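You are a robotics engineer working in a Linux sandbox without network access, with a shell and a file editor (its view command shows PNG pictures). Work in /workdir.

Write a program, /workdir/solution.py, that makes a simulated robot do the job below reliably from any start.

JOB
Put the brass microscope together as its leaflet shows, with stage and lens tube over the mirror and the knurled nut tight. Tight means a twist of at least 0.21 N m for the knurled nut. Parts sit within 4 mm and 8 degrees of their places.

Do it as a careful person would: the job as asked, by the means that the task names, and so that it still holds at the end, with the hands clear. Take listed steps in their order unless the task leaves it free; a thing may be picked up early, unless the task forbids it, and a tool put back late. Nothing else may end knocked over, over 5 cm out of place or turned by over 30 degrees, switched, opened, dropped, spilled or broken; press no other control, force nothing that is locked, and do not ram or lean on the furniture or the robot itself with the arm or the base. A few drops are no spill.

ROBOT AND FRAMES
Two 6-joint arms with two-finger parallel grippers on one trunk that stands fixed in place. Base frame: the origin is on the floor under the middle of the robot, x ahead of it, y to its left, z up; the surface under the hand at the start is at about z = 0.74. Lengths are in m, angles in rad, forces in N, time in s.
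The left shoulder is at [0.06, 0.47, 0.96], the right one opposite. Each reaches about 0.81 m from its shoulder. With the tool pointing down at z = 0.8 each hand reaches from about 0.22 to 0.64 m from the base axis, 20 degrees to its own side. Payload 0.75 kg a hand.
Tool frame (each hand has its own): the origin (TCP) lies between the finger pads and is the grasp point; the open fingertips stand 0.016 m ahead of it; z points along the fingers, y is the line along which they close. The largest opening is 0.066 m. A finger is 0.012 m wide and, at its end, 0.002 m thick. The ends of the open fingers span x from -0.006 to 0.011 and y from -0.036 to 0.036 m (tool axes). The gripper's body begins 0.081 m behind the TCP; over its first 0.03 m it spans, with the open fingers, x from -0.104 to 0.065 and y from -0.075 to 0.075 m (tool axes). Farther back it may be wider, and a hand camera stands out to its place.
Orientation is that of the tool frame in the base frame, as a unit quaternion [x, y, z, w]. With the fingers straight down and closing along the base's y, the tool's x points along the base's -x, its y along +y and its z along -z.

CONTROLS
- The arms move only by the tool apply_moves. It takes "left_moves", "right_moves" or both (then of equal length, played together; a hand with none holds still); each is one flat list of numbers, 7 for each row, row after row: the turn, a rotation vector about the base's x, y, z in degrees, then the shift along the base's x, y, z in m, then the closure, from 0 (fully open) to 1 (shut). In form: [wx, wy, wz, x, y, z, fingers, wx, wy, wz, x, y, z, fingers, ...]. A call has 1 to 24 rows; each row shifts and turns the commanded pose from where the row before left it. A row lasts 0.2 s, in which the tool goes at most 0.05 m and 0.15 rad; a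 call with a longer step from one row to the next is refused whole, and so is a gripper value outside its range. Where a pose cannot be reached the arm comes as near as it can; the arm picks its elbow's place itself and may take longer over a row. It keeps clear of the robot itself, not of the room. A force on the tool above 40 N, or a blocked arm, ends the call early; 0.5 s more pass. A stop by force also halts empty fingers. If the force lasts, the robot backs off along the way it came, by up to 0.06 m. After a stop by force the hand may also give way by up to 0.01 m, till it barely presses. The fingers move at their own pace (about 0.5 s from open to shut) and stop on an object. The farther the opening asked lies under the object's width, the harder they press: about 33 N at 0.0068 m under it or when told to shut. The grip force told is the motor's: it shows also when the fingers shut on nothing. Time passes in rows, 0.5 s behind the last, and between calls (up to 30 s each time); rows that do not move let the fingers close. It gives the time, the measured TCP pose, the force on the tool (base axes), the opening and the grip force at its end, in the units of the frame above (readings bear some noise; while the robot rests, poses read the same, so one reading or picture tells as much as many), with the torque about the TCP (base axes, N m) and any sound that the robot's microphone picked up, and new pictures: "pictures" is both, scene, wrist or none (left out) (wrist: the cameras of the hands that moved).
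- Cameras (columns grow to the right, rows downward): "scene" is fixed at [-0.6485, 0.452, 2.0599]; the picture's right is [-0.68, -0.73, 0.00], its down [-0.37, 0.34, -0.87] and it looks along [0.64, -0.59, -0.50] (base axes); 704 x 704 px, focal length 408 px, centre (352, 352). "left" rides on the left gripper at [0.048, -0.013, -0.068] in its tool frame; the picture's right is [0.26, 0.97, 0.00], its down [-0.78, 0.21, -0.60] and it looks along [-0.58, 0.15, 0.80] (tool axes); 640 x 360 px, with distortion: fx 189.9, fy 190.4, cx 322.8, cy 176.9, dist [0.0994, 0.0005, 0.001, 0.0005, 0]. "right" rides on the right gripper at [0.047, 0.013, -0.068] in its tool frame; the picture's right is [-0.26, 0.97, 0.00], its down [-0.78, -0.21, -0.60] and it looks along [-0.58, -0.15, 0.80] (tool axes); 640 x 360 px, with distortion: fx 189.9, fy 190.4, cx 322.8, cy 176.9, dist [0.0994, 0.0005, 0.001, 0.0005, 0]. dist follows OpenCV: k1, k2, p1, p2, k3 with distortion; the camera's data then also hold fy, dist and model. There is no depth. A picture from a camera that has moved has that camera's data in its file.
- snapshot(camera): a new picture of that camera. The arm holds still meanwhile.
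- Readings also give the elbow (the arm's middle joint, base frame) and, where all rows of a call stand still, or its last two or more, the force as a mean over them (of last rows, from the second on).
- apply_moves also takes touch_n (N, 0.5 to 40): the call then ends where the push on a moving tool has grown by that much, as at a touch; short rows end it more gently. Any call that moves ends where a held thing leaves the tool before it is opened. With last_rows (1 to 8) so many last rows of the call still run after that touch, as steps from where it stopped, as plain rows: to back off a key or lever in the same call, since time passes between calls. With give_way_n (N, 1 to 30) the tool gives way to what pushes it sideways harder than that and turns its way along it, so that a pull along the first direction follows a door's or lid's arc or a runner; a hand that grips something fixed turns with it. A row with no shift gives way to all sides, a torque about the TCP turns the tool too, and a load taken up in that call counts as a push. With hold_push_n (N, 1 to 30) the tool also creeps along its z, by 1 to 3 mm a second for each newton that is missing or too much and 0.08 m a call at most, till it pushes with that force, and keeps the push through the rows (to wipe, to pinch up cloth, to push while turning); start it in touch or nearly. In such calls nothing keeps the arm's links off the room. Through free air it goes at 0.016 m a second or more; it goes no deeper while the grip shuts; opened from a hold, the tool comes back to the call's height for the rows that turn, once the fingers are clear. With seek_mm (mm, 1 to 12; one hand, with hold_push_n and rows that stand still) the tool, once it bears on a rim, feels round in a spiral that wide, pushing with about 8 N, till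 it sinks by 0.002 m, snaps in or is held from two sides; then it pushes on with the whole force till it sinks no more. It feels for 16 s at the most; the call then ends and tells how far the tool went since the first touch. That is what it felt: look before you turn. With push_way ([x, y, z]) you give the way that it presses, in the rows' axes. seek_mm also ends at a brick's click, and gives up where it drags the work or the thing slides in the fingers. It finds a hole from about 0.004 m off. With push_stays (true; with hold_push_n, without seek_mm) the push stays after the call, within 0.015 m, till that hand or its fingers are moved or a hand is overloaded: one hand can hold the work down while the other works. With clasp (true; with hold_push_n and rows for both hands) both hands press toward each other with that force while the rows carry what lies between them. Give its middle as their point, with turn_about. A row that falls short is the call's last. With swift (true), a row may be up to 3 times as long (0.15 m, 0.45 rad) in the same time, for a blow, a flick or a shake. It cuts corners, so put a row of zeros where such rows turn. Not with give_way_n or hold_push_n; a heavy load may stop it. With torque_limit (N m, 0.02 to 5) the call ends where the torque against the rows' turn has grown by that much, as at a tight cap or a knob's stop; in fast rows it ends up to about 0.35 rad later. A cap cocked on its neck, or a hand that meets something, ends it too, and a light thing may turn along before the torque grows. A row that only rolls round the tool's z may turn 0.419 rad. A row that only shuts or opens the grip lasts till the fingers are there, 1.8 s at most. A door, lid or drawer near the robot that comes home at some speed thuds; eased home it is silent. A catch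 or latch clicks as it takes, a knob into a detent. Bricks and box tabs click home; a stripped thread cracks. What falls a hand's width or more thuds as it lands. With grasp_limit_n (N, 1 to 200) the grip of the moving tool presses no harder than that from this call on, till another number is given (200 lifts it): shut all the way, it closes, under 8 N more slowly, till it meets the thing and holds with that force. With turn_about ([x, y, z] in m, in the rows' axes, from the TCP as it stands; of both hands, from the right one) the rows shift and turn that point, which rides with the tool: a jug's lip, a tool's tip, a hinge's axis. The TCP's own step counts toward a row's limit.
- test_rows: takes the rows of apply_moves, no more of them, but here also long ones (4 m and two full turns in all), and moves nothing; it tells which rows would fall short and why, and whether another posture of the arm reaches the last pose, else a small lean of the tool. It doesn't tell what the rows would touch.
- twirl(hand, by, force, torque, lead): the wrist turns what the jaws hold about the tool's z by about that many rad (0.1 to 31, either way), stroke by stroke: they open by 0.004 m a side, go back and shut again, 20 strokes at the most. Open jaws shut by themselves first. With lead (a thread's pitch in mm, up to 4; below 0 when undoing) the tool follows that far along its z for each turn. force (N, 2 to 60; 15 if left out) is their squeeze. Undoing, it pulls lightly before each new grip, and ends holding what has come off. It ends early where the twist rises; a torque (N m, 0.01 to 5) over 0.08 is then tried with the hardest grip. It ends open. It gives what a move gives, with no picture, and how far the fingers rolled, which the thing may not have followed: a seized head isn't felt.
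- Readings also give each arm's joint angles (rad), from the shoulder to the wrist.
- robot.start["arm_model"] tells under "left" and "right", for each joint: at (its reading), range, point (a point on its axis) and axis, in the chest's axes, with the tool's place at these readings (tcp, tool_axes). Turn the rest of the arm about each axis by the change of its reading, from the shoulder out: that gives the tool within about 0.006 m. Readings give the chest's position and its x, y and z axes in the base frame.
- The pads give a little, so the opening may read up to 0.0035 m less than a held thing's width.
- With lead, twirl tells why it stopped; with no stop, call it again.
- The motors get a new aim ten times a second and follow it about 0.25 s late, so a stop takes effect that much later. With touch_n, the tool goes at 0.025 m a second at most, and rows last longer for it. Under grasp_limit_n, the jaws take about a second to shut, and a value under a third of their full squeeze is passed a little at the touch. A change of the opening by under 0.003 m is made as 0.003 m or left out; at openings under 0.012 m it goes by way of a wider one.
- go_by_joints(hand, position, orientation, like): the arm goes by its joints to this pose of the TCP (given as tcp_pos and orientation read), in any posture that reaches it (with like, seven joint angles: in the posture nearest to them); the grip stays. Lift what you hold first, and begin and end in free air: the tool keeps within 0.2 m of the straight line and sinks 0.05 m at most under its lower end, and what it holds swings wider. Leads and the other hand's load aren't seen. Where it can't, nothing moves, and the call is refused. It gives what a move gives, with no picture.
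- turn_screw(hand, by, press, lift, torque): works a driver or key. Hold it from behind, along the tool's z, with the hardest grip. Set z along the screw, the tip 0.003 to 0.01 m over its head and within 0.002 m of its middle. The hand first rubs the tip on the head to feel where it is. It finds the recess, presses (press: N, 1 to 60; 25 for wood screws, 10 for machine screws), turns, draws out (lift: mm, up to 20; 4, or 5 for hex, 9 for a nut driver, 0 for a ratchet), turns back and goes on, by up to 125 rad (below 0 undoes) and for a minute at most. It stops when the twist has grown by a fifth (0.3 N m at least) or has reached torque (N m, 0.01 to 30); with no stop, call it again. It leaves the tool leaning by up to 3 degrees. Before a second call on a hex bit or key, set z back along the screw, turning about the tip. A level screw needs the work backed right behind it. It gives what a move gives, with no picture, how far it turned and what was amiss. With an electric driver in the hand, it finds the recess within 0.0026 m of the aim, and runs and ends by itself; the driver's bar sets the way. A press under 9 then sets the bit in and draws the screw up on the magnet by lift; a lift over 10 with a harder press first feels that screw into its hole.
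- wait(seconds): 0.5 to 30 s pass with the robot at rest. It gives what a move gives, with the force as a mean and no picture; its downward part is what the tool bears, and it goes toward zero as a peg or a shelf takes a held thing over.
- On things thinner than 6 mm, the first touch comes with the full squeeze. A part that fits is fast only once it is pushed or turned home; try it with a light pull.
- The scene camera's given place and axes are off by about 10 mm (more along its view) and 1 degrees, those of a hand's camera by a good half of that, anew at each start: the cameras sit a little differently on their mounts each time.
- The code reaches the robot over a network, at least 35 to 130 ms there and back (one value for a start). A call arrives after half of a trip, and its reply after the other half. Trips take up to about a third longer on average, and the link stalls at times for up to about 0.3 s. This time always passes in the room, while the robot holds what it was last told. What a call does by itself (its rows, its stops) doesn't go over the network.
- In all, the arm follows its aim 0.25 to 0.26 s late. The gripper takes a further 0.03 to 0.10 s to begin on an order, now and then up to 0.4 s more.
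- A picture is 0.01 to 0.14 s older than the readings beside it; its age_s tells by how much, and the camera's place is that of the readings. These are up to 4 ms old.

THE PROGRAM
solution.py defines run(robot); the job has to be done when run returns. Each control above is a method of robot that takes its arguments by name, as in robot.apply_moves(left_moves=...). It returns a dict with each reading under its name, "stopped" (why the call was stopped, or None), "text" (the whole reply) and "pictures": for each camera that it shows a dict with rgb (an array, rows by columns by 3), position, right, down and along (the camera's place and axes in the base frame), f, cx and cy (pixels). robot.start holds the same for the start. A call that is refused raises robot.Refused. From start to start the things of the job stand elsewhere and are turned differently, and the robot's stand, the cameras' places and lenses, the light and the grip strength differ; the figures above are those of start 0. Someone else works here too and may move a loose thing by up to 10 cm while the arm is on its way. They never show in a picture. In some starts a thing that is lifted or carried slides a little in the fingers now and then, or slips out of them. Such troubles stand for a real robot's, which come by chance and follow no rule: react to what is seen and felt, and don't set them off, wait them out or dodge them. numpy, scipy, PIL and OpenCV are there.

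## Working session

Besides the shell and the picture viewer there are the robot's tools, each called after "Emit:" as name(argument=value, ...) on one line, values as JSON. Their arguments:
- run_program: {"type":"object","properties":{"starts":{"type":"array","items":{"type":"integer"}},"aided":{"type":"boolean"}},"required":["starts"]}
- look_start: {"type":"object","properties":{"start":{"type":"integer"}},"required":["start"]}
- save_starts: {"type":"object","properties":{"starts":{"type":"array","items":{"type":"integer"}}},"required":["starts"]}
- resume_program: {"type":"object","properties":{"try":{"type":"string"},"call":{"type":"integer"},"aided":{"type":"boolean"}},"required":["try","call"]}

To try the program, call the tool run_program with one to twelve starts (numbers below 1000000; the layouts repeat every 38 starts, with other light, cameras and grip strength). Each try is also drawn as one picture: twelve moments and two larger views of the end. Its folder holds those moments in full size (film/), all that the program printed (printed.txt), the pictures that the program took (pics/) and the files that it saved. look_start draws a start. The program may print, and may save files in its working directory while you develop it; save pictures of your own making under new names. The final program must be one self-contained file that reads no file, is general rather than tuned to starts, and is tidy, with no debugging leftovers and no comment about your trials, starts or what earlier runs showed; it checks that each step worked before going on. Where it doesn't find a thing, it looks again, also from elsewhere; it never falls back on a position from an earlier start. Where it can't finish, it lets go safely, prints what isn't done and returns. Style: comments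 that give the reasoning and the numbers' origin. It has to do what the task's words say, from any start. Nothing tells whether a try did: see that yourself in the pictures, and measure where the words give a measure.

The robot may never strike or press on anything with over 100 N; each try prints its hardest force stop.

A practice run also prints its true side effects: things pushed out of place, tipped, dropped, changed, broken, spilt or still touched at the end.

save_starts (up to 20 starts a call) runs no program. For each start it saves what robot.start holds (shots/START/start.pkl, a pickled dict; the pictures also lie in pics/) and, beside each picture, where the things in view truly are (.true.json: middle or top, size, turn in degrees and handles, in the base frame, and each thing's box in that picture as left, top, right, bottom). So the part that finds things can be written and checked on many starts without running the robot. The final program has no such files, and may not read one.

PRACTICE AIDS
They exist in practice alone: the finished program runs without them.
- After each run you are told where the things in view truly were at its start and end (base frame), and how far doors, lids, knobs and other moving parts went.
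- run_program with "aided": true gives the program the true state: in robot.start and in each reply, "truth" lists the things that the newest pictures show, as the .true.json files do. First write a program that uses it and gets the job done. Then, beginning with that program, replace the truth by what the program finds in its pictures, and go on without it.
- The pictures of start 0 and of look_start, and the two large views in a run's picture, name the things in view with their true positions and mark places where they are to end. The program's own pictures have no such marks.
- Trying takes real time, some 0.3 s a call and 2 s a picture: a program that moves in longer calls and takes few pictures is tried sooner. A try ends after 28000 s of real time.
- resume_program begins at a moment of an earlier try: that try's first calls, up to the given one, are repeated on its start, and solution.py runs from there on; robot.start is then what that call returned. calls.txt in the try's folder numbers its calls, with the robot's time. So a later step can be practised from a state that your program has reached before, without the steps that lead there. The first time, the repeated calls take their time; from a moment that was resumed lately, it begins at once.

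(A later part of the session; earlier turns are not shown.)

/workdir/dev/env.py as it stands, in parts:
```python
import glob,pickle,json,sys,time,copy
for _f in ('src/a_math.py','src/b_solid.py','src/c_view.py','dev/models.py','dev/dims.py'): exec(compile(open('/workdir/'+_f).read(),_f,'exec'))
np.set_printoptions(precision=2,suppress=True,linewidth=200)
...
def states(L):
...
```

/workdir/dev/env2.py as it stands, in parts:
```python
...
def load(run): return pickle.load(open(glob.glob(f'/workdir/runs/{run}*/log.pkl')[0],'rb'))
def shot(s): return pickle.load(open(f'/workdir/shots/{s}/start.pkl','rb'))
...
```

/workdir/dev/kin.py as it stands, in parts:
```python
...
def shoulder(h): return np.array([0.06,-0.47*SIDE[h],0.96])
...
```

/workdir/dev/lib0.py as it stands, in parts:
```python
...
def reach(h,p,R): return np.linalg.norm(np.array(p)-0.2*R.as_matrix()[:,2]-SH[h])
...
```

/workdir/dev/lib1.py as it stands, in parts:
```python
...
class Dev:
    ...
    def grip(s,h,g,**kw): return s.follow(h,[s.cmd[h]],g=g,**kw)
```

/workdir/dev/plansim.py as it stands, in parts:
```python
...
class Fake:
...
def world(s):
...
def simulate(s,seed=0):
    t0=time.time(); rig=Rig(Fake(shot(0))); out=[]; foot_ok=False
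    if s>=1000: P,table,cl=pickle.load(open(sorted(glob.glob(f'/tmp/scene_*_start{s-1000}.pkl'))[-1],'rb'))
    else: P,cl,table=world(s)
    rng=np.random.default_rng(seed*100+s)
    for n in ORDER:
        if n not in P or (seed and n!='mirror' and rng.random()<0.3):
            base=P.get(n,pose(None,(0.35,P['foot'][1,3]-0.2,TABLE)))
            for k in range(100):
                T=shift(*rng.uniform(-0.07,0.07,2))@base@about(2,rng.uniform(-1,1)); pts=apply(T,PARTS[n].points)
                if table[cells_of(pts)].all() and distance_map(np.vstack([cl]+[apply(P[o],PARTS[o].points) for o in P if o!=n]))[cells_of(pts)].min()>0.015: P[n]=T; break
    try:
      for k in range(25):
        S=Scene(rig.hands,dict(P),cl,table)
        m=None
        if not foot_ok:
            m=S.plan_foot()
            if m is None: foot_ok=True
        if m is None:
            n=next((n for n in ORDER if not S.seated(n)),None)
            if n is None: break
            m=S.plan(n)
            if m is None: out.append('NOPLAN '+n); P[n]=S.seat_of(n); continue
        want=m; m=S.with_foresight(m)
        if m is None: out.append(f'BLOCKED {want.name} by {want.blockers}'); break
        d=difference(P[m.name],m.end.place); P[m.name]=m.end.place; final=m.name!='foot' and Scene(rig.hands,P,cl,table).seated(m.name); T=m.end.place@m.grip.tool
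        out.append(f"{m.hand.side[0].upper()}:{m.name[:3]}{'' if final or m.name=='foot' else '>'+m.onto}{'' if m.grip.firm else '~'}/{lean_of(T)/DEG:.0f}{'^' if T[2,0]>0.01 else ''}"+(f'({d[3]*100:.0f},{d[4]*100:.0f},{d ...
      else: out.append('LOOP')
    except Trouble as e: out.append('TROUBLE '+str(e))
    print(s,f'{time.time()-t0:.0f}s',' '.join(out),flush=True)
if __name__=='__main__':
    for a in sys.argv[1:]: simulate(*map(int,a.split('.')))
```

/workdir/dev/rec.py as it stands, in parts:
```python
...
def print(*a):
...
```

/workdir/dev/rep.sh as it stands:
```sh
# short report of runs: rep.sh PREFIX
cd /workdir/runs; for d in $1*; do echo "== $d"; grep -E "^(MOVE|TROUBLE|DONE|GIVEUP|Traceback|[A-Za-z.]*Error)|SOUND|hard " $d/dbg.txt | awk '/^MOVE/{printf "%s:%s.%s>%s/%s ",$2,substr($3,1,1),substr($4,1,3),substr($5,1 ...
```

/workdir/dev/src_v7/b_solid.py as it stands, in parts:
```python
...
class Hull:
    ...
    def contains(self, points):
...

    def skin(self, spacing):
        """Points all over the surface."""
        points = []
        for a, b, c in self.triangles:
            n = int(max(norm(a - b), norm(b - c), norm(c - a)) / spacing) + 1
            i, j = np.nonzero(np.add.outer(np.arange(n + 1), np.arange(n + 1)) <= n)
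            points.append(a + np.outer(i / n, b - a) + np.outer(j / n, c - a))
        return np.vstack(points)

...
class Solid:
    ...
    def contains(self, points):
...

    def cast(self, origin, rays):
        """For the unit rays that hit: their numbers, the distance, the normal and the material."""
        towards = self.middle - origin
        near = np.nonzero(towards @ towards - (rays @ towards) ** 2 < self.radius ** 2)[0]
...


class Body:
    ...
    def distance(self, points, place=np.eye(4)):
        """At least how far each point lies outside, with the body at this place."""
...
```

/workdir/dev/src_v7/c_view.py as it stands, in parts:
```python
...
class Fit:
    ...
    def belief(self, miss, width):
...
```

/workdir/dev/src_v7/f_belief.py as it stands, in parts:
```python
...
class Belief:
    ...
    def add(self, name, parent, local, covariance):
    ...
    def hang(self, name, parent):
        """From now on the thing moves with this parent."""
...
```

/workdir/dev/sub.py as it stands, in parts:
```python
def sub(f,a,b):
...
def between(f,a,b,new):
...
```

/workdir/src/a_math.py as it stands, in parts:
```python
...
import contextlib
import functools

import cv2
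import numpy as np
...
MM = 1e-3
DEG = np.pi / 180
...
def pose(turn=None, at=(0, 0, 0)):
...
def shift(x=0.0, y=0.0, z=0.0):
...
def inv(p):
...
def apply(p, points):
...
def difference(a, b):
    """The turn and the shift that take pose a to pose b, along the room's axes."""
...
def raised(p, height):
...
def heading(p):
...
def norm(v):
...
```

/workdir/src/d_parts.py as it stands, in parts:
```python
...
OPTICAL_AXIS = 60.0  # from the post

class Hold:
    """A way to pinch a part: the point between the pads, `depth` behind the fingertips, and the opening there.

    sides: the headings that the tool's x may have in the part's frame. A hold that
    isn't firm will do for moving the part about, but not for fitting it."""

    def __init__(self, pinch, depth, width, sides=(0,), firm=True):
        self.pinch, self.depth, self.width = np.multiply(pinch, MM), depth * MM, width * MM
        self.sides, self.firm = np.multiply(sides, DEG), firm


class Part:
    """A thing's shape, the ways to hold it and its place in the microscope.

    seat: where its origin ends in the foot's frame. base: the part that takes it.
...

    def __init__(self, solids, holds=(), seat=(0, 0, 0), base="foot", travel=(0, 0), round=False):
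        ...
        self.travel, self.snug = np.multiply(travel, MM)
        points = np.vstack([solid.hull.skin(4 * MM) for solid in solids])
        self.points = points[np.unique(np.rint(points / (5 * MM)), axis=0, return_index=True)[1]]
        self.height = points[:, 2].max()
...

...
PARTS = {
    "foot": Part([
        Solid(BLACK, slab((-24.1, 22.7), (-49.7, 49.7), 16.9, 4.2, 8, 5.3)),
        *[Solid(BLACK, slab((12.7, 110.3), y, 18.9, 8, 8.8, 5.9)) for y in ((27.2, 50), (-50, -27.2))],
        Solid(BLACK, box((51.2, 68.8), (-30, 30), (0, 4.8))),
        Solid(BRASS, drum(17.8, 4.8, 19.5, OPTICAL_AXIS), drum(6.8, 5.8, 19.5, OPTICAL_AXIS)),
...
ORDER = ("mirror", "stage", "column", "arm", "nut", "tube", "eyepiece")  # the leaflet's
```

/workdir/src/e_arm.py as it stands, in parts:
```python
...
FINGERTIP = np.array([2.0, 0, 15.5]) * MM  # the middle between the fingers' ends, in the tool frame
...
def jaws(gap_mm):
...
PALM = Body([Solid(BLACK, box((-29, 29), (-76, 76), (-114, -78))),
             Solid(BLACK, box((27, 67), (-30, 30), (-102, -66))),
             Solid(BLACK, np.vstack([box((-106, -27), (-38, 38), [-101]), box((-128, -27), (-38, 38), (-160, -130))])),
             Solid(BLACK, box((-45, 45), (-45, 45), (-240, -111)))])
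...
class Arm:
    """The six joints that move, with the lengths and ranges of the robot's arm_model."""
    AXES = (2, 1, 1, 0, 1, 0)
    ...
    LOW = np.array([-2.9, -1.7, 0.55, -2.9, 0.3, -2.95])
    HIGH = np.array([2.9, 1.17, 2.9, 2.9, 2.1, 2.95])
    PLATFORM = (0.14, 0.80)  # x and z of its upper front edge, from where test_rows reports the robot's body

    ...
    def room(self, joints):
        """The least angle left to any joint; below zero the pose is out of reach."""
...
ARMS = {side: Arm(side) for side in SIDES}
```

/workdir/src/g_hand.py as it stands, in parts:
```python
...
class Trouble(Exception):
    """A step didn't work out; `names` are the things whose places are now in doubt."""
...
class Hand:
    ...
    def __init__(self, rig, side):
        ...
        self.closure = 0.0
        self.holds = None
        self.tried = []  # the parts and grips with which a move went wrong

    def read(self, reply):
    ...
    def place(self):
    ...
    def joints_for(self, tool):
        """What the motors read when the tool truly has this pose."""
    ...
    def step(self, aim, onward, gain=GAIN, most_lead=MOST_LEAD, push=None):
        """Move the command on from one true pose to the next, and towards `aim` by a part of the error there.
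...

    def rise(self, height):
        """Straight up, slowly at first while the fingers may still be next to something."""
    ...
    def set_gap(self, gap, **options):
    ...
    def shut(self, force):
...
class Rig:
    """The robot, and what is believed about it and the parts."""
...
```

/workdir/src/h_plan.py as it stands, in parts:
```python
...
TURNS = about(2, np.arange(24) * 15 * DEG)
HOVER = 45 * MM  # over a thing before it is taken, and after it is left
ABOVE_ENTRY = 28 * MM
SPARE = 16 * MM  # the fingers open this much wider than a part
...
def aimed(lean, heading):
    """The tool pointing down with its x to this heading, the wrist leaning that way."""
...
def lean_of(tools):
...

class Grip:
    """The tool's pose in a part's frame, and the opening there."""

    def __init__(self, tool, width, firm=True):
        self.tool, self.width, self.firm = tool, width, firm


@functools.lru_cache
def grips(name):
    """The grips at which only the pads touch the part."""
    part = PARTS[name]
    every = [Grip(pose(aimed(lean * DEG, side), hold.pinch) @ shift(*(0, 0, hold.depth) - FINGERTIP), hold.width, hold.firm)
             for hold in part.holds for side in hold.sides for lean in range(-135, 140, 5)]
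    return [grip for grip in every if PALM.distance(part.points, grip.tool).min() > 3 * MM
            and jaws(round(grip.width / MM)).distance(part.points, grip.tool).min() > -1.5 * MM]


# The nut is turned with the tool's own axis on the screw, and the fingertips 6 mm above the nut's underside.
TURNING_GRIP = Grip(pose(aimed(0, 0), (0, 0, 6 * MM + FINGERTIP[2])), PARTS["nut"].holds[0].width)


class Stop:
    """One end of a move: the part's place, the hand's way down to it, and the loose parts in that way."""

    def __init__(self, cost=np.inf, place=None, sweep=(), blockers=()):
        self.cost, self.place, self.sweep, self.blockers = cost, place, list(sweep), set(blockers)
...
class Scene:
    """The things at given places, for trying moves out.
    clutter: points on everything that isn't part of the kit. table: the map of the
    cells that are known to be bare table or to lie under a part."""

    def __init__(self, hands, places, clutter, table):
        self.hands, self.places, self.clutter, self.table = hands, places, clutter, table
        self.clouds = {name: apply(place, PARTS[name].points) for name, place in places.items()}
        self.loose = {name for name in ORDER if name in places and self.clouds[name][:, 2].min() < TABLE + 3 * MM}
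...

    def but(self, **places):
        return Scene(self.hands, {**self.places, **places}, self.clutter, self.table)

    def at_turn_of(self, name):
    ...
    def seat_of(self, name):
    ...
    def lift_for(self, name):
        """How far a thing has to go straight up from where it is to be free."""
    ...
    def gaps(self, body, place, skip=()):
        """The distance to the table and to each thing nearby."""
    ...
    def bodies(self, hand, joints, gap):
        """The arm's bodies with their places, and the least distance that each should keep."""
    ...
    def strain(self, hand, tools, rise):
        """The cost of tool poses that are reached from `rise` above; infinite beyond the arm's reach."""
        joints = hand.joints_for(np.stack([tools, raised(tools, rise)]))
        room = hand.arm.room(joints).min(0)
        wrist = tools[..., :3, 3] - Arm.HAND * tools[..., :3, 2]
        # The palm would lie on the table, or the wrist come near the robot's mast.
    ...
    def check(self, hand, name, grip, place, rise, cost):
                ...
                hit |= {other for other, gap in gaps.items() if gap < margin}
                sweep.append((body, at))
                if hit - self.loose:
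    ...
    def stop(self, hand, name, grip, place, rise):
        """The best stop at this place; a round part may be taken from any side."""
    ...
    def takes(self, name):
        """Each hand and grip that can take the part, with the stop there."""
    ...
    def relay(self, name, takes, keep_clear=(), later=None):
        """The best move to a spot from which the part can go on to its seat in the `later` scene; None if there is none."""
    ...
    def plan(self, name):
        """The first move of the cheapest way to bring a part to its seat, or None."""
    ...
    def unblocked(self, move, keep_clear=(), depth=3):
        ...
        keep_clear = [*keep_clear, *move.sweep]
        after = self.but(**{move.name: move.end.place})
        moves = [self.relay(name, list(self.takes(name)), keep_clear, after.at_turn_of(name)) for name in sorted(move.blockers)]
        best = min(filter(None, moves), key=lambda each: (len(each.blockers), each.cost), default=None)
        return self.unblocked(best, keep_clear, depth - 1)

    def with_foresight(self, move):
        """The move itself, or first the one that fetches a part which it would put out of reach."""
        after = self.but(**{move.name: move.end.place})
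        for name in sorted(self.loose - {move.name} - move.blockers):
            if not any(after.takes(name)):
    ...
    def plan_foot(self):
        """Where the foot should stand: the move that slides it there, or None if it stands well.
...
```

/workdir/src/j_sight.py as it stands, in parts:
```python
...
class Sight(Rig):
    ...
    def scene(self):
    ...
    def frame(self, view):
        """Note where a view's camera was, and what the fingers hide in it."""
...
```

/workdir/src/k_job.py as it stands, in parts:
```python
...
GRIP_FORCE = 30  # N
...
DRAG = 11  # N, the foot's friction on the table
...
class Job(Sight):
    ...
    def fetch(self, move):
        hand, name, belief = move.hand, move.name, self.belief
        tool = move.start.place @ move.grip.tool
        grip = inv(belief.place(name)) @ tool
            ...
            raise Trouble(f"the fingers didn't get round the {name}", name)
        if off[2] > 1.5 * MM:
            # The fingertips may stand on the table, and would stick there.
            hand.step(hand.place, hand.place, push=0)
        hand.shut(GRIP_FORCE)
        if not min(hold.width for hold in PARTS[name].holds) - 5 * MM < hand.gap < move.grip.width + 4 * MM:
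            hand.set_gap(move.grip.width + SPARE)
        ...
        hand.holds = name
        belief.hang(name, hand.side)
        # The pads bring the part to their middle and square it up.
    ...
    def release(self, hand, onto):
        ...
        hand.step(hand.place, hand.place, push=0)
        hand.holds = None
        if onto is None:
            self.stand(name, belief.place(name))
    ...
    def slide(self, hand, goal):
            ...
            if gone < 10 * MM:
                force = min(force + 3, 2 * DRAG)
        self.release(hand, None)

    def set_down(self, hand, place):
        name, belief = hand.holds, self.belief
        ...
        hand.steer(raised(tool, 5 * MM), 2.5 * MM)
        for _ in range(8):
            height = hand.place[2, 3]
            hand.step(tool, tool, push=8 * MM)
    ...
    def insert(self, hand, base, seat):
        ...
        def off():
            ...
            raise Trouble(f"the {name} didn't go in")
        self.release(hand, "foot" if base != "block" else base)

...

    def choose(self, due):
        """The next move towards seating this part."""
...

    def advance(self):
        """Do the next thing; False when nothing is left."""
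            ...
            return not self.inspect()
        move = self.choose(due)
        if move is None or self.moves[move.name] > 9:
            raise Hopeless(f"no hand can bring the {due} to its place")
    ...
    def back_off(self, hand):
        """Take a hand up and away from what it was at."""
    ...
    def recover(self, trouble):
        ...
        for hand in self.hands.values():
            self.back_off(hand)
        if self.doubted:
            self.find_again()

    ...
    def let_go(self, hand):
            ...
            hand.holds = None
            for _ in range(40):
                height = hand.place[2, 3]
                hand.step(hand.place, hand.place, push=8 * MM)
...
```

```bash
cd /workdir; export OMP_NUM_THREADS=1 OPENBLAS_NUM_THREADS=1; cat > /tmp/t.py <<'E'
import sys; sys.argv=['x']
exec(open('/workdir/dev/plansim.py').read().replace("__name__=='__main__'","0"))
for s,name in ((11,'arm'),(32,'stage')):
    P,cl,table=world(s); rig=Rig(Fake(shot(0)))
    S=Scene(rig.hands,P,cl,table)
    for h in rig.hands.values():
        for g in grips(name):
            T=P[name]@g.tool; c=S.strain(h,T,HOVER); j=h.joints_for(T)
            if h.arm.room(j)>(-0.03 if s==11 else -0.15) and lean_of(T)<62*DEG:
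                print(h.side,g.firm,round(lean_of(T)/DEG),round(heading(T)/DEG),j[1:5],round(float(h.arm.room(j)),2),[{k:round(v*1000) for k,v in S.gaps(b,at,[name]).items() if v<0.008} for b,at,m in S.bodies(h,j,g.width+SPARE)])
E
python3 /tmp/t.py | cut -c1-330 | head -60
```

```text
left True 45 -50 [1.09 1.01 0.34 0.28] -0.02 [{'foot': -8}, {'table': 2, 'block': 6}, {'foot': 6}]
left True 40 -50 [1.11 0.91 0.2  0.43] 0.06 [{'foot': 0}, {'table': 2}, {'foot': 5}]
left True 35 -50 [1.16 0.77 0.13 0.61] 0.01 [{'foot': 0}, {'table': 2}, {'foot': 8}]
left True 35 130 [1.17 0.73 0.12 0.63] -0.0 [{'foot': 6, 'block': 6}, {'table': 0, 'block': 2}, {}]
left True 40 130 [1.12 0.88 0.19 0.45] 0.05 [{'foot': 3, 'block': 6}, {'table': 0, 'block': 1}, {'foot': 6}]
left True 45 130 [1.09 0.99 0.32 0.29] -0.01 [{'foot': 3, 'block': 6}, {'table': 0, 'block': -3}, {'foot': 6}]
right False 50 0 [ 1.14  0.95 -1.07  0.69] 0.03 [{'table': 0, 'block': -20}, {'table': 5}, {}]
right False 45 0 [ 1.14  0.88 -0.88  0.72] 0.03 [{'block': -18}, {'table': 4}, {}]
right False 40 0 [ 1.16  0.8  -0.71  0.78] 0.01 [{'block': -7}, {'table': 4}, {}]
right False 35 0 [ 1.2   0.69 -0.55  0.87] -0.03 [{'block': 6}, {'table': 4}, {}]
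right False 55 80 [1.2  0.87 1.18 0.81] -0.03 [{'table': -15, 'clutter': -26}, {'table': 5}, {'clutter': -35}]
right False 50 80 [1.19 0.83 1.02 0.81] -0.02 [{'table': 0, 'clutter': -20}, {'table': 5}, {'clutter': -24}]
right False 45 80 [1.2  0.76 0.86 0.84] -0.03 [{'clutter': -14}, {'table': 4}, {'clutter': -14}]
right False 40 180 [ 1.17  0.78 -0.69  0.79] 0.0 [{'block': 7}, {'table': 3}, {}]
right False 45 180 [ 1.15  0.87 -0.87  0.73] 0.02 [{'block': 0}, {'table': 3}, {}]
right False 50 180 [ 1.14  0.93 -1.06  0.69] 0.03 [{'block': -1}, {'table': 3}, {}]
right False 55 180 [ 1.14  0.98 -1.25  0.69] 0.03 [{'table': 2, 'block': -1}, {'table': 3}, {}]
right False 50 -100 [1.19 0.81 1.01 0.82] -0.02 [{'clutter': -19}, {'table': 3}, {'clutter': -22}]
right False 55 -100 [1.2  0.86 1.17 0.81] -0.03 [{'table': 2, 'clutter': -24}, {'table': 3}, {'clutter': -34}]
left False 45 172 [ 1.29  0.55 -0.46  0.6 ] -0.12 [{}, {'table': 6}, {}]
left False 50 172 [ 1.24  0.71 -0.68  0.45] -0.07 [{}, {'table': 6}, {}]
left False 55 172 [ 1.22  0.81 -1.02  0.36] -0.05 [{'table': 5}, {'table': 6}, {}]
left False 60 172 [ 1.21  0.88 -1.46  0.33] -0.04 [{'table': -4, 'arm': 7}, {'table': 7}, {}]
left False 60 -8 [ 1.21  0.89 -1.49  0.33] -0.04 [{'table': -28, 'arm': -29}, {}, {}]
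left False 55 -8 [ 1.21  0.83 -1.06  0.35] -0.04 [{'table': -12, 'arm': -29}, {}, {}]
left False 50 -8 [ 1.23  0.73 -0.71  0.43] -0.06 [{'table': 3, 'arm': -14}, {}, {}]
left False 45 -8 [ 1.28  0.59 -0.48  0.57] -0.11 [{'arm': -1}, {'table': 8}, {}]
```

Emit:
look_start(start=32)

```text
time: 0.0
left_tcp_pos: [0.2769, 0.0858, 1.0674]
left_orientation: [0.001, 1.0, 0.009, -0.005]
left_ft_force: [-0.4, 0.0, -0.3]
left_ft_torque: [-0.01, 0.02, 0.02]
left_finger_gap: 0.0661
left_gripper_force: 0.1
left_joint angles: [1.056, 0.309, 0.0, 1.129, 0.002, 1.724, 1.054]
left_elbow: [0.133, 0.341, 1.228]
right_tcp_pos: [0.2695, -0.104, 1.0751]
right_orientation: [-0.003, 1.0, -0.009, -0.006]
right_ft_force: [-0.8, -0.4, -0.3]
right_ft_torque: [0.03, -0.02, 0.02]
right_finger_gap: 0.0661
right_gripper_force: 0.0
right_joint angles: [1.051, 0.237, 0.0, 1.208, 0.002, 1.719, 1.044]
right_elbow: [0.1239, -0.3579, 1.2382]
chest position: [-0.0001, 0.0, 0.9599]
chest axes: [[1.0, -0.0002, 0.0], [0.0002, 1.0, 0.0], [0.0, 0.0, 1.0]]
pictures: runs/028_start32/pics/000_scene.png, runs/028_start32/pics/000_right.png, runs/028_start32/pics/000_left.png
```

View /workdir/runs/028_start32/pics/000_left.png

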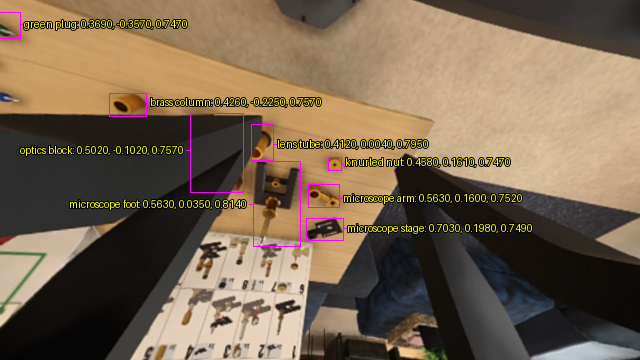

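```bash
cd /workdir; export OMP_NUM_THREADS=1 OPENBLAS_NUM_THREADS=1; cat > /tmp/t.py <<'E'
import sys; sys.argv=['x']
exec(open('/workdir/dev/plansim.py').read().replace("__name__=='__main__'","0"))
R=[]
for s in range(38):
    P,cl,table=world(s)
    for n in ORDER:
        if n in P:
            p=apply(P[n],PARTS[n].holds[0].pinch); R.append((round(min(norm(p[:2]-a.shoulder[:2]) for a in ARMS.values()),3),s,n,p[:2].round(3).tolist()))
print(*sorted(R,reverse=True)[:14],sep='\n')
a=shot(0)['arm_model']['left']; print(a if not isinstance(a,dict) else {k:v for k,v in a.items()})
E
python3 /tmp/t.py | cut -c1-1500
```

```text
(np.float64(0.733), 32, 'stage', [0.727, 0.166])
(np.float64(0.729), 13, 'arm', [0.622, 0.007])
(np.float64(0.714), 8, 'eyepiece', [0.619, -0.025])
(np.float64(0.709), 32, 'eyepiece', [0.666, -0.102])
(np.float64(0.706), 37, 'arm', [0.687, 0.147])
(np.float64(0.706), 20, 'eyepiece', [0.649, -0.08])
(np.float64(0.705), 26, 'tube', [0.638, 0.066])
(np.float64(0.705), 7, 'stage', [0.598, -0.015])
(np.float64(0.7), 34, 'eyepiece', [0.604, 0.03])
(np.float64(0.696), 0, 'tube', [0.621, 0.058])
(np.float64(0.69), 16, 'tube', [0.599, 0.04])
(np.float64(0.689), 28, 'eyepiece', [0.636, -0.092])
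(np.float64(0.688), 22, 'nut', [0.565, -0.003])
(np.float64(0.68), 17, 'eyepiece', [0.566, 0.016])
{'at': [0.51138, 0.25412, 0.0, 1.41459, 0.0, 1.49278, 0.50615], 'range': [[-3.05433, 3.05433], [-1.81514, 1.22173], [0.0, 0.0], [0.03491, 3.10669], [-3.05433, 3.05433], [-1.8326, 2.19911], [-3.05433, 3.05433]], 'point': [[0.06, 0.47, -0.0481], [0.06, 0.47, 0.0], [0.06, 0.47, 0.0], [0.176, 0.4049, 0.2754], [0.3496, 0.3075, 0.2558], [0.4364, 0.2587, 0.246], [0.4346, 0.2598, 0.1413]], 'axis': [[0.0, 0.0, -1.0], [0.4894, 0.872, 0.0], [0.0, 0.0, 0.0], [0.4894, 0.872, 0.0], [-0.8679, 0.4871, 0.0978], [0.4894, 0.872, 0.0001], [0.0174, -0.0098, 0.9998]], 'slides': [False, False, False, False, False, False, False], 'tcp': [0.433, 0.2607, 0.0463], 'tool_axes': [[-0.9999, 0.0044, 0.0166], [0.0046, 0.9999, 0.0098], [-0.0166, 0.0098, -0.9998]]}
```

```bash
cd /workdir; export OMP_NUM_THREADS=1 OPENBLAS_NUM_THREADS=1; sh dev/rep.sh 026_start3; ls /tmp/scene_* | wc -l; cat > /tmp/t.py <<'E'
import sys; sys.argv=['x']
exec(open('/workdir/dev/plansim.py').read().replace("__name__=='__main__'","0"))
P0,cl,table=world(3); rig=Rig(Fake(shot(0)))
St=pickle.load(open('/workdir/runs/026_start3/states.pkl','rb'))
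for st in St[-14::4]+[St[-1]]:
    P={n:st[3][n] for n in PARTS}; S=Scene(rig.hands,P,cl,table)
    print(st[0],{n:P[n][:3,3].round(3).tolist() for n in ('foot','nut','arm')},round(heading(P['foot'])/DEG))
    A=S.at_turn_of('nut')
    print([(h.side[0],round(lean_of(s.place@g.tool)/DEG),round(s.cost,1),s.blockers) for h,g,s in A.takes('nut')])
E
python3 /tmp/t.py | cut -c1-330 | head -60
```

```text
== 026_start3
48:r.mir>b/5 
  TROUBLE 50 the mirror isn't where it was [mirror [0.358, -0.083, 0.784] -56 t0]
64:r.mir>b/5 103:l.mir>s/20 156:l.sta>s/0 
  TROUBLE 158 the stage isn't where it was [stage [0.379, 0.269, 0.749] 122 t0]
172:l.sta>s/5 221:l.col>s/0 282:l.arm>s/15 
  GIVEUP no hand can bring the nut to its place ['nut', 'tube', 'eyepiece'] False
19
228 {'foot': [0.447, 0.139, 0.74], 'nut': [0.504, 0.079, 0.739], 'arm': [0.536, 0.143, 0.739]} -180
[]
244 {'foot': [0.447, 0.139, 0.74], 'nut': [0.504, 0.079, 0.739], 'arm': [0.535, 0.143, 0.739]} -180
[]
295 {'foot': [0.447, 0.139, 0.74], 'nut': [0.504, 0.079, 0.739], 'arm': [0.535, 0.144, 0.74]} -180
[]
316 {'foot': [0.447, 0.139, 0.74], 'nut': [0.504, 0.079, 0.739], 'arm': [0.447, 0.139, 0.872]} -180
[]
332 {'foot': [0.447, 0.139, 0.74], 'nut': [0.504, 0.079, 0.739], 'arm': [0.447, 0.139, 0.857]} -180
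[]
```

```bash
cd /workdir; export OMP_NUM_THREADS=1 OPENBLAS_NUM_THREADS=1; cat > /tmp/t.py <<'E'
import sys; sys.argv=['x']
exec(open('/workdir/dev/plansim.py').read().replace("__name__=='__main__'","0"))
P0,cl,table=world(3); rig=Rig(Fake(shot(0)))
print({n:P0[n][:3,3].round(3).tolist() for n in P0})
St=pickle.load(open('/workdir/runs/026_start3/states.pkl','rb'))
for at in (47,102,155,171,220,281):
    st=[s for s in St if s[0]<=at][-1]
    P={n:st[3][n] for n in PARTS}; S=Scene(rig.hands,P,cl,table)
    print(st[0],[(h.side[0],round(lean_of(s.place@g.tool)/DEG),round(s.cost,1),s.blockers) for h,g,s in S.takes('nut')])
name='nut'
for h in rig.hands.values():
  for g in grips(name):
    for k,t in enumerate(TURNS):
      T=P[name]@t@g.tool; j=h.joints_for(T)
      if h.arm.room(j)>-0.0 and lean_of(T)<62*DEG:
        G=[{k:round(v*1000) for k,v in S.gaps(b,at,[name]).items() if v<0.008} for b,at,m in S.bodies(h,j,g.width+SPARE)]
        if min([9]+[v for d in G for v in d.values()])>-4: print(h.side,round(lean_of(T)/DEG),round(heading(T)/DEG),j[1:5],round(float(h.arm.room(j)),2),G)
E
python3 /tmp/t.py | cut -c1-330 | head -60
```

```text
{'foot': [0.456, 0.135, 0.74], 'block': [0.411, -0.065, 0.74], 'mirror': [0.358, -0.083, 0.761], 'stage': [0.402, 0.272, 0.74], 'column': [0.291, 0.135, 0.74], 'arm': [0.543, 0.138, 0.74], 'tube': [0.279, -0.079, 0.74], 'eyepiece': [0.282, 0.034, 0.74]}
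47 [('l', 5, np.float64(0.7), set()), ('l', 5, np.float64(0.6), set()), ('l', 45, np.float64(1.4), set()), ('l', 50, np.float64(1.6), set()), ('r', 50, np.float64(1.6), set())]
102 [('l', 5, np.float64(0.7), set()), ('l', 5, np.float64(0.7), set()), ('l', 45, np.float64(1.4), set()), ('l', 50, np.float64(1.6), set()), ('r', 50, np.float64(1.6), set())]
155 [('l', 5, np.float64(0.7), set()), ('l', 5, np.float64(0.6), set()), ('l', 45, np.float64(1.4), set()), ('l', 50, np.float64(1.6), set()), ('r', 50, np.float64(1.6), set())]
171 [('l', 5, np.float64(0.7), set()), ('l', 0, np.float64(0.9), set()), ('l', 5, np.float64(0.7), set()), ('l', 45, np.float64(1.4), set()), ('l', 50, np.float64(1.6), set()), ('r', 50, np.float64(1.6), set())]
220 [('l', 5, np.float64(0.7), set()), ('l', 0, np.float64(0.9), set()), ('l', 5, np.float64(0.7), set())]
281 [('l', 0, np.float64(0.9), set()), ('l', 5, np.float64(0.7), set())]
left 35 29 [ 1.08  0.94 -0.68  1.14] 0.09 [{'foot': 4, 'block': 7, 'stage': -3, 'column': -1}, {'table': 3, 'foot': 2}, {}]
left 35 -121 [1.16 0.76 0.64 1.29] 0.01 [{'foot': 2, 'stage': 5, 'column': -2, 'clutter': 1}, {'table': 3}, {}]
left 30 29 [ 1.07  0.93 -0.58  1.13] 0.1 [{'foot': 0, 'stage': 2, 'column': -3}, {'table': 3, 'foot': 4}, {}]
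left 10 -91 [1.02 0.92 0.16 1.1 ] 0.15 [{'foot': 1, 'stage': 7, 'column': -3}, {'table': 4, 'foot': 6, 'stage': 7, 'column': 7}, {}]
left 5 -1 [ 1.06  0.83 -0.06  1.18] 0.11 [{'column': 6}, {'table': 4}, {}]
left 5 -91 [1.08 0.8  0.07 1.21] 0.09 [{'foot': 6, 'column': 7}, {'table': 4, 'foot': 6}, {}]
left 0 -1 [1.15 0.66 0.   1.33] 0.02 [{}, {'table': 4}, {}]
left 0 14 [1.15 0.66 0.   1.34] 0.02 [{'foot': 4, 'column': -2}, {'table': 4}, {}]
left 0 74 [1.16 0.63 0.   1.35] 0.01 [{'column': 3}, {'table': 4, 'foot': 7, 'stage': 6}, {}]
left 0 89 [1.17 0.62 0.   1.36] 0.0 [{}, {'table': 4, 'foot': 7}, {}]
left 0 104 [1.17 0.61 0.   1.36] 0.0 [{'foot': 5, 'stage': 2, 'column': 0}, {'table': 4}, {}]
left 0 179 [1.17 0.62 0.   1.36] 0.0 [{}, {'table': 4, 'foot': 8, 'stage': 7, 'column': 8}, {}]
left 0 -166 [1.17 0.62 0.   1.35] 0.0 [{'foot': 8, 'column': 1}, {'table': 4, 'foot': 8, 'stage': 7}, {}]
left 0 -106 [1.15 0.65 0.   1.34] 0.02 [{'foot': 6, 'column': -1}, {'table': 4, 'foot': 7}, {}]
left 0 -91 [1.15 0.66 0.   1.34] 0.02 [{'foot': 6}, {'table': 4, 'foot': 7}, {}]
left 0 -76 [1.14 0.66 0.   1.33] 0.03 [{'foot': -3, 'column': 1}, {'table': 4}, {}]
left 0 -16 [1.14 0.66 0.   1.33] 0.03 [{'foot': -1, 'column': 1}, {'table': 4}, {}]
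left 5 89 [1.09 0.78 0.07 1.22] 0.08 [{'foot': 6, 'column': 7}, {'table': 4, 'foot': 3, 'stage': 2, 'column': 4}, {}]
left 5 104 [1.07 0.81 0.05 1.19] 0.1 [{'foot': 4, 'stage': -2, 'column': 0}, {'table': 4}, {}]
left 5 134 [1.06 0.84 0.01 1.16] 0.11 [{'foot': 0, 'stage': -3, 'column': -3}, {'table': 4}, {}]
left 5 164 [ 1.07  0.82 -0.04  1.17] 0.1 [{'foot': 7, 'stage': -1, 'column': 0}, {'table': 4}, {}]
left 5 179 [ 1.08  0.79 -0.06  1.2 ] 0.09 [{'column': 7}, {'table': 4, 'foot': 3, 'stage': 0, 'column': 4}, {}]
left 10 104 [1.01 0.95 0.12 1.04] 0.16 [{'foot': 0, 'stage': -3, 'column': -2}, {'table': 3, 'foot': 7, 'stage': 5, 'column': 8}, {}]
left 10 164 [ 0.99  0.98 -0.09  1.02] 0.18 [{'foot': -1, 'stage': -2, 'column': 0}, {'table': 3, 'foot': 6, 'stage': 4, 'column': 6}, {}]
left 10 179 [ 1.02  0.93 -0.14  1.07] 0.15 [{'foot': 3, 'stage': 5, 'column': 0}, {'table': 3, 'foot': -2, 'stage': -3, 'column': 1}, {}]
left 35 -151 [ 1.07  0.94 -0.68  1.14] 0.1 [{'foot': 3, 'stage': -1, 'column': -3}, {'table': 2, 'foot': 3}, {}]
right 40 -136 [ 1.15  0.82 -0.2   0.49] 0.02 [{'block': 2}, {'table': 2, 'foot': 1}, {}]
right 45 -136 [ 1.11  0.94 -0.33  0.32] 0.02 [{'block': -2}, {'table': 2, 'foot': 1, 'block': 4}, {}]
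```

```bash
cd /workdir; grep -n "firm\|\.width\|SPARE\|Grip(\|Scene(" src/*.py | cut -c1-190
```

```text
src/d_parts.py:15:    isn't firm will do for moving the part about, but not for fitting it."""
src/d_parts.py:17:    def __init__(self, pinch, depth, width, sides=(0,), firm=True):
src/d_parts.py:18:        self.pinch, self.depth, self.width = np.multiply(pinch, MM), depth * MM, width * MM
src/d_parts.py:19:        self.sides, self.firm = np.multiply(sides, DEG), firm
src/d_parts.py:95:    ], [Hold((0, 0, 14), 7.5, 25.5, (90, 270)), Hold((1, 0, 11), 9, 25.5, (0, 180), firm=False),
src/d_parts.py:96:        Hold((0, 0, 15), 6.5, 36, (45, 135, 225, 315), firm=False)], seat=(0, 0, 63.7), travel=(84.8, 67.5)),
src/d_parts.py:105:        Hold((OPTICAL_AXIS, 0, 14), 10, 33.8, (0, 25, 50, 130, 155, 180, 205, 230, 310, 335), firm=False)],
src/g_hand.py:84:        if self.holds and self.gap < min(hold.width for hold in PARTS[self.holds].holds) - 5 * MM:
src/h_plan.py:10:SPARE = 16 * MM  # the fingers open this much wider than a part
src/h_plan.py:39:    def __init__(self, tool, width, firm=True):
src/h_plan.py:40:        self.tool, self.width, self.firm = tool, width, firm
src/h_plan.py:47:    every = [Grip(pose(aimed(lean * DEG, side), hold.pinch) @ shift(*(0, 0, hold.depth) - FINGERTIP), hold.width, hold.firm)
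src/h_plan.py:50:            and jaws(round(grip.width / MM)).distance(part.points, grip.tool).min() > -1.5 * MM]
src/h_plan.py:54:TURNING_GRIP = Grip(pose(aimed(0, 0), (0, 0, 6 * MM + FINGERTIP[2])), PARTS["nut"].holds[0].width)
src/h_plan.py:90:        return Scene(self.hands, {**self.places, **places}, self.clutter, self.table)
src/h_plan.py:191:            for body, at, margin in self.bodies(hand, joints, grip.width + SPARE):
src/h_plan.py:205:        return Stop(cost + IN_THE_WAY * len(hit) + (0 if grip.firm else 0.5), place, sweep, hit)
src/h_plan.py:223:                yield hand, Grip(inv(hand.belief.local[name]), hand.gap), Stop(0, self.places[name])
src/h_plan.py:233:        return self.stop(hand, name, grip, self.seat_of(name), PARTS[name].travel + ABOVE_ENTRY) if grip.firm else Stop()
src/j_sight.py:36:        self.confirmed = set()  # things that didn't show in a picture, but were then found where they were
src/j_sight.py:44:        return Scene(self.hands, self.places(), self.clutter, self.table)
src/j_sight.py:153:        missing = [name for name in wanted if name not in shown and name not in self.confirmed]
src/j_sight.py:307:            self.confirmed.add(name)
src/k_job.py:26:        self.go(hand, raised(tool, self.scene().lift_for(name)), move.grip.width + SPARE)
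src/k_job.py:38:        if not min(hold.width for hold in PARTS[name].holds) - 5 * MM < hand.gap < move.grip.width + 4 * MM:
src/k_job.py:39:            hand.set_gap(move.grip.width + SPARE)
src/k_job.py:44:        belief.loosen(name, in_pads(belief.local[name], (2, 0.7, 2 if move.grip.firm else 8), (0.5, 2, 0.5)))
src/k_job.py:61:        hand.set_gap(hand.gap + SPARE + 2 * MM)
src/k_job.py:205:        if not -4.5 * MM < hand.gap - TURNING_GRIP.width < 4 * MM:
src/k_job.py:218:        hand.set_gap(TURNING_GRIP.width + SPARE)
src/k_job.py:229:        self.go(hand, raised(self.over_nut(hand, 0), HOVER), TURNING_GRIP.width + SPARE)
src/k_job.py:294:        self.confirmed.clear()
```

```bash
cd /workdir; cat > /tmp/p.py <<'E'
exec(open('/workdir/dev/sub.py').read())
between('src/d_parts.py','class Hold:','\n\nclass Part','''class Hold:
    """A way to pinch a part: the point between the pads, `depth` behind the fingertips, and the part's width there.

    sides: the headings that the tool's x may have in the part's frame. spare: how much wider the
    fingers open. A hold with some risk will do for moving the part about, but not for fitting it."""

    def __init__(self, pinch, depth, width, sides=(0,), risk=0.0, spare=16):
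        self.pinch, self.depth, self.sides, self.risk = np.multiply(pinch, MM), depth * MM, np.multiply(sides, DEG), risk
        self.width, self.opening = width * MM, (width + spare) * MM
''')
sub('src/d_parts.py','''    ], [Hold((0, 0, 14), 7.5, 25.5, (90, 270)), Hold((1, 0, 11), 9, 25.5, (0, 180), firm=False),
        Hold((0, 0, 15), 6.5, 36, (45, 135, 225, 315), firm=False)], seat=(0, 0, 63.7), travel=(84.8, 67.5)),
''','''    ], [Hold((0, 0, 14), 7.5, 25.5, (90, 270)), Hold((1, 0, 11), 9, 25.5, (0, 180), risk=0.5),
        Hold((0, 0, 15), 6.5, 36, (45, 135, 225, 315), risk=0.5),
        # By the plate, with one finger in its hole.
        *[Hold((OPTICAL_AXIS, y, 4), 6, 29.3, (0, 180), risk=3, spare=10) for y in (20.3, -20.3)],
        Hold((78.8, 0, 4), 6, 26.3, (90, 270), risk=3, spare=10)], seat=(0, 0, 63.7), travel=(84.8, 67.5)),
''')
sub('src/d_parts.py','''        Hold((OPTICAL_AXIS, 0, 14), 10, 33.8, (0, 25, 50, 130, 155, 180, 205, 230, 310, 335), firm=False)],''',
'''        Hold((OPTICAL_AXIS, 0, 18), 7, 33.8, (0, 25, 50, 130, 155, 180, 205, 230, 310, 335), risk=0.5)],''')
sub('src/d_parts.py','''        points = np.vstack([solid.hull.skin(4 * MM) for solid in solids])
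''','''        points = np.vstack([solid.skin(4 * MM) for solid in solids])
''')
sub('src/b_solid.py','''    def cast(self, origin, rays):
        """For the unit''','''    def skin(self, spacing):
        points = self.hull.skin(spacing)
        return points[~self.hole.contains(points)] if self.hole else points

    def cast(self, origin, rays):
        """For the unit''')
between('src/h_plan.py','class Grip:','\n\nclass Stop','''class Grip:
    """The tool's pose in a part's frame at one of its holds."""

    def __init__(self, tool, hold):
        self.tool, self.hold = tool, hold


@functools.lru_cache
def grips(name):
    """The grips at which only the pads touch the part."""
    part, found = PARTS[name], []
    for hold in part.holds:
        for side, lean in itertools.product(hold.sides, np.arange(-135, 140, 5) * DEG):
            tool = pose(aimed(lean, side), hold.pinch) @ shift(*(0, 0, hold.depth) - FINGERTIP)
            # The corners of the fingertips, 5 mm from their middle, stay above the part's underside.
            tool = raised(tool, max(0, 0.5 * MM + 5 * MM * abs(np.sin(lean)) - apply(tool, FINGERTIP)[2]))
            if (PALM.distance(part.points, tool).min() > 3 * MM
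                    and jaws(round(hold.width / MM)).distance(part.points, tool).min() > -1.5 * MM):
                found.append(Grip(tool, hold))
    return found


# The nut is turned with the tool's own axis on the screw, and the fingertips 6 mm above the nut's underside.
TURNING_GRIP = Grip(pose(aimed(0, 0), (0, 0, 6 * MM + FINGERTIP[2])), PARTS["nut"].holds[0])
''')
sub('src/a_math.py','import functools\n','import functools\nimport itertools\n')
sub('src/h_plan.py','SPARE = 16 * MM  # the fingers open this much wider than a part\n','')
sub('src/h_plan.py','''    cells that are known to be bare table or to lie under a part."""

    def __init__(self, hands, places, clutter, table):
        self.hands, self.places, self.clutter, self.table = hands, places, clutter, table
''','''    cells that are known to be bare table or to lie under a part. caution: how much
    more room than usual a hand wants, in m; less if that is below zero."""

    def __init__(self, hands, places, clutter, table, caution=0.0):
        self.hands, self.places, self.clutter, self.table, self.caution = hands, places, clutter, table, caution
''')
sub('src/h_plan.py','''    def but(self, **places):
        return Scene(self.hands, {**self.places, **places}, self.clutter, self.table)
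''','''    def but(self, warier=0.0, **places):
        return Scene(self.hands, {**self.places, **places}, self.clutter, self.table, self.caution + warier)
''')
sub('src/h_plan.py','''        room = hand.arm.room(joints).min(0)
''','''        room = hand.arm.room(joints).min(0) - self.caution / Arm.FOREARM
''')
between('src/h_plan.py','            for body, at, margin in self.bodies(hand, joints, grip.width + SPARE):','                sweep.append((body, at))','''            for body, at, margin in self.bodies(hand, joints, grip.hold.opening):
                for other, gap in self.gaps(body, at, [name]).items():
                    least = margin + self.caution
                    if margin < 2 * MM:
                        # The fingertips may come down to the table, and brush whatever else the part rests on.
                        least = 0 if other == "table" else margin if other in self.loose else min(least, margin) - 3.5 * MM
                    if gap < least:
                        hit.add(other)
''')
sub('src/h_plan.py','(0 if grip.firm else 0.5)','grip.hold.risk')
sub('src/h_plan.py','Grip(inv(hand.belief.local[name]), hand.gap)','Grip(inv(hand.belief.local[name]), hand.hold)')
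sub('src/h_plan.py','''        return self.stop(hand, name, grip, self.seat_of(name), PARTS[name].travel + ABOVE_ENTRY) if grip.firm else Stop()
''','''        return Stop() if grip.hold.risk else self.stop(hand, name, grip, self.seat_of(name), PARTS[name].travel + ABOVE_ENTRY)
''')
sub('src/h_plan.py','''        after = self.but(**{move.name: move.end.place})
        for name in sorted(self.loose - {move.name} - move.blockers):
            if not any(after.takes(name)):
''','''        after = self.but(4 * MM, **{move.name: move.end.place})
        for name in sorted(self.loose - {move.name} - move.blockers):
            if not any(after.takes(name)):
''')
sub('src/e_arm.py','HIGH = np.array([2.9, 1.17,','HIGH = np.array([2.9, 1.19,')
sub('src/g_hand.py','        self.holds = None\n','        self.holds = self.hold = None  # the part between the fingers, and how it was taken\n')
sub('src/g_hand.py','''    def rise(self, height):''','''    def sink(self, tool, lowest=np.inf, tries=8):
        """Down along the upright through this true pose till something bears the hand, and at least to this height."""
        for _ in range(tries):
            height = self.place[2, 3]
            self.step(tool, tool, push=8 * MM)
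            if height - self.place[2, 3] < 0.8 * MM and height < lowest:
                break
        self.relax()

    def relax(self):
        self.step(self.place, self.place, push=0)

    def rise(self, height):''')
K='src/k_job.py'
sub(K,'''        hand, name, belief = move.hand, move.name, self.belief
        tool = move.start.place''','''        hand, name, hold, belief = move.hand, move.name, move.grip.hold, self.belief
        tool = move.start.place''')
sub(K,'lift_for(name)), move.grip.width + SPARE)','lift_for(name)), hold.opening)')
between(K,'        if off[2] > 1.5 * MM:\n','        belief.hang(name, hand.side)','''        if hold.pinch[2] < 6 * MM:
            # A plate is thinner than the hand's height is sure.
            hand.sink(belief.place(name) @ grip)
        elif off[2] > 1.5 * MM:
            # The fingertips may stand on the table, and would stick there.
            hand.relax()
        hand.shut(GRIP_FORCE)
        if not min(each.width for each in PARTS[name].holds) - 5 * MM < hand.gap < hold.width + 4 * MM:
            hand.set_gap(hold.opening)
            raise Trouble(f"the fingers missed the {name}", name)
        hand.holds, hand.hold = name, hold
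''')
sub(K,'2 if move.grip.firm else 8','8 if hold.risk else 2')
sub(K,'''        hand.step(hand.place, hand.place, push=0)
        hand.holds = None
''','''        hand.holds = None
''')
sub(K,'hand.set_gap(hand.gap + SPARE + 2 * MM)','hand.set_gap(hand.hold.opening)')
sub(K,'''                force = min(force + 3, 2 * DRAG)
''','''                force = min(force + 3, 2 * DRAG)
        hand.relax()
''')
between(K,'''        for _ in range(8):
            height = hand.place[2, 3]''','        self.release(hand, None)\n\n    def insert','''        hand.sink(tool, tool[2, 3] + 4 * MM)
''')
sub(K,'''        self.release(hand, "foot" if base''','''        hand.relax()
        self.release(hand, "foot" if base''')
sub(K,'hand.gap - TURNING_GRIP.width <','hand.gap - TURNING_GRIP.hold.width <')
sub(K,'hand.set_gap(TURNING_GRIP.width + SPARE)','hand.set_gap(TURNING_GRIP.hold.opening)')
sub(K,'TURNING_GRIP.width + SPARE)','TURNING_GRIP.hold.opening)')
between(K,'''            for _ in range(40):
                height = hand.place[2, 3]''','            self.back_off(hand)\n\n    def finish','''            hand.sink(hand.place, tries=40)
''')
between(K,'    def choose(self, due):','    def advance','''    def choose(self, due, scene):
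        """The next move towards seating this part, or None."""
        for hand in self.hands.values():
            if hand.holds:
                return scene.plan(due) if hand.holds == due else scene.relay(hand.holds, list(scene.takes(hand.holds)))
        move = None
        # The foot can be slid only while its post is bare.
        if not self.foot_placed and self.moves["foot"] < 5 and due in ORDER[:2]:
            move = scene.plan_foot()
            self.foot_placed = move is None
        move = move or scene.plan(due)
        return move and scene.with_foresight(move, [name for name in ORDER if self.moves[name] < 3])

''')
sub(K,'        move = self.choose(due)\n','        move = self.choose(due, self.scene()) or self.choose(due, self.scene().but(-5 * MM))\n')
sub('src/h_plan.py','''    def with_foresight(self, move):
        """The move itself, or first the one that fetches a part which it would put out of reach."""''','''    def with_foresight(self, move, names):
        """The move itself, or first the one that fetches one of these parts, if that would hardly be within reach after it."""''')
sub('src/h_plan.py','sorted(self.loose - {move.name} - move.blockers)','sorted(self.loose.intersection(names) - {move.name} - move.blockers)')
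P='dev/plansim.py'
sub(P,"m=S.plan(n)\n","m=S.plan(n)\n            if m is None: out.append('DARE'); S=S.but(-5*MM); m=S.plan(n)\n")
sub(P,"S.with_foresight(m)","S.with_foresight(m,[x for x in ORDER if cnt[x]<3])")
sub(P,"out=[]; foot_ok","out=[]; cnt=collections.Counter(); foot_ok")
sub(P,"        d=difference(P[m.name]","        cnt[m.name]+=1; d=difference(P[m.name]")
sub(P,"'' if m.grip.firm else '~'","'~'*int(np.ceil(m.grip.hold.risk))")
E
python3 /tmp/p.py; sh dev/build.sh; export OMP_NUM_THREADS=1 OPENBLAS_NUM_THREADS=1;  (python3 dev/plansim.py $(seq 0 2 37) > /tmp/ps0.txt 2>&1 &  python3 dev/plansim.py $(seq 1 2 37) > /tmp/ps1.txt 2>&1; wait); sort -n /tmp/ps0.txt /tmp/ps1.txt | grep -E ">|DARE|NOPLAN|BLOCK|LOOP|TROUB|rror"
```

```text
2405 solution.py
4 4s R:arm>table/0 R:foo/45(-14,-4,0,ax1.0) R:mir/15 L:sta/30 R:col/30 R:arm/0 L:nut/25 R:tub/0 R:eye/0
5 5s R:foo/30(-10,-4,15,ax1.0) R:mir/15 L:sta>table/0 R:sta/10 R:col/0 L:arm>table/5 R:arm/0 R:nut/5^ R:tub/10 R:eye/0
6 4s L:foo/15(-14,-10,30,ax0.9) R:mir/15 L:sta/10 L:col/25 L:arm>table/5 R:arm/20 L:nut/10 L:tub/15 L:eye/15
7 5s R:foo/20(-2,-6,0,ax0.0) R:mir/15 L:sta>table~~~/30 R:sta/0 R:col/5 L:arm>table~/20 R:arm/0 R:nut/0 R:tub/0 R:eye/5
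10 10s L:arm>table/5 L:sta>table/5 L:foo/50(-8,16,15,ax0.3) R:mir>block/0 L:mir/45 L:sta/5 L:col/15 L:arm/0 L:nut/25 R:tub>table/20 L:tub/5 L:eye/0
11 2s R:arm>table~/40 L:mir/15 L:sta/10 L:col/5 L:arm/5^ L:nut/5 L:tub/35 L:eye/25
12 2s R:mir>block/20 L:mir/20 L:sta/10 L:col/15 L:arm/0 L:nut/25 L:tub/0 L:eye/0
13 6s R:foo/35(-10,6,15,ax1.0) R:mir/15 L:sta/5 R:col/20 L:arm>table~/30 L:nut>table/10 L:arm/5 L:nut/5 R:tub/25 R:eye/15
15 4s L:nut>table/0 L:foo/25(-12,0,15,ax1.0) R:mir/15 L:sta/20 L:col/5 L:arm/0 L:nut/0 R:tub/30 R:eye/10
17 4s L:col>table/50 L:mir/35 L:sta/0 L:col/5 L:arm/5 R:nut>table/5 L:nut/5 L:tub/0 L:eye/45
19 4s R:mir>block/35 L:mir/25 L:sta/0 L:col/25 L:arm/15 R:nut>table/25 L:nut/10 L:tub/0 L:eye/10
20 4s L:foo/40(-16,2,0,ax1.0) R:mir/15 L:sta/0 R:col/25 L:arm>table~/25 L:arm/0 R:nut/20 R:tub/20 R:eye/40
21 5s L:foo/40(-4,12,30,ax0.5) R:mir/20 L:eye>table/20 L:sta/0 L:col/10 R:arm>table/0 L:arm/5 L:nut/15 R:tub/35 L:eye/10
25 6s R:col>table/0 R:foo/30(-10,-4,0,ax1.0) R:mir/15 L:sta>table/0 L:sta/30 R:col/0 L:arm/40 L:nut/25 R:tub/30 R:eye/10
26 6s L:foo/25(-8,0,0,ax1.0) R:mir>seat/35 L:mir/15 L:sta/0 L:col/30 L:arm>table~/20 L:arm/0 L:nut/30 L:tub/40 L:eye/25
27 5s R:foo/20(-6,-2,-15,ax1.0) R:mir/15 L:sta>table/0 L:sta/25 R:col/5 L:arm>table/5 L:arm/25 R:nut/5 R:tub/5 L:eye/15
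30 3s L:mir/20 L:sta/5^ L:col/0 L:arm/0 R:nut>table/30 L:nut/0 L:tub/5 L:eye/20
32 11s L:nut>table/0 L:arm>table/0 L:foo/50(-8,16,15,ax0.3) R:mir>block/0 L:mir/40 R:tub>table/10 L:sta>table~~~/30 L:sta/20 R:col>table/5 L:col/5 L:arm/0 L:nut/0 L:tub/20 R:eye>table/40 L:eye/15
33 4s R:sta>table/0 L:foo/30(-14,-6,0,ax1.0) R:mir/15 R:sta/5 L:col/10 L:arm/20 R:nut/20 R:tub/0 R:eye/25
35 6s L:foo/15(-2,8,0,ax0.0) R:mir>block/30 L:mir/50^ L:sta/10 L:col/0 L:arm/25 L:nut/40 L:tub/0 L:eye/0
```

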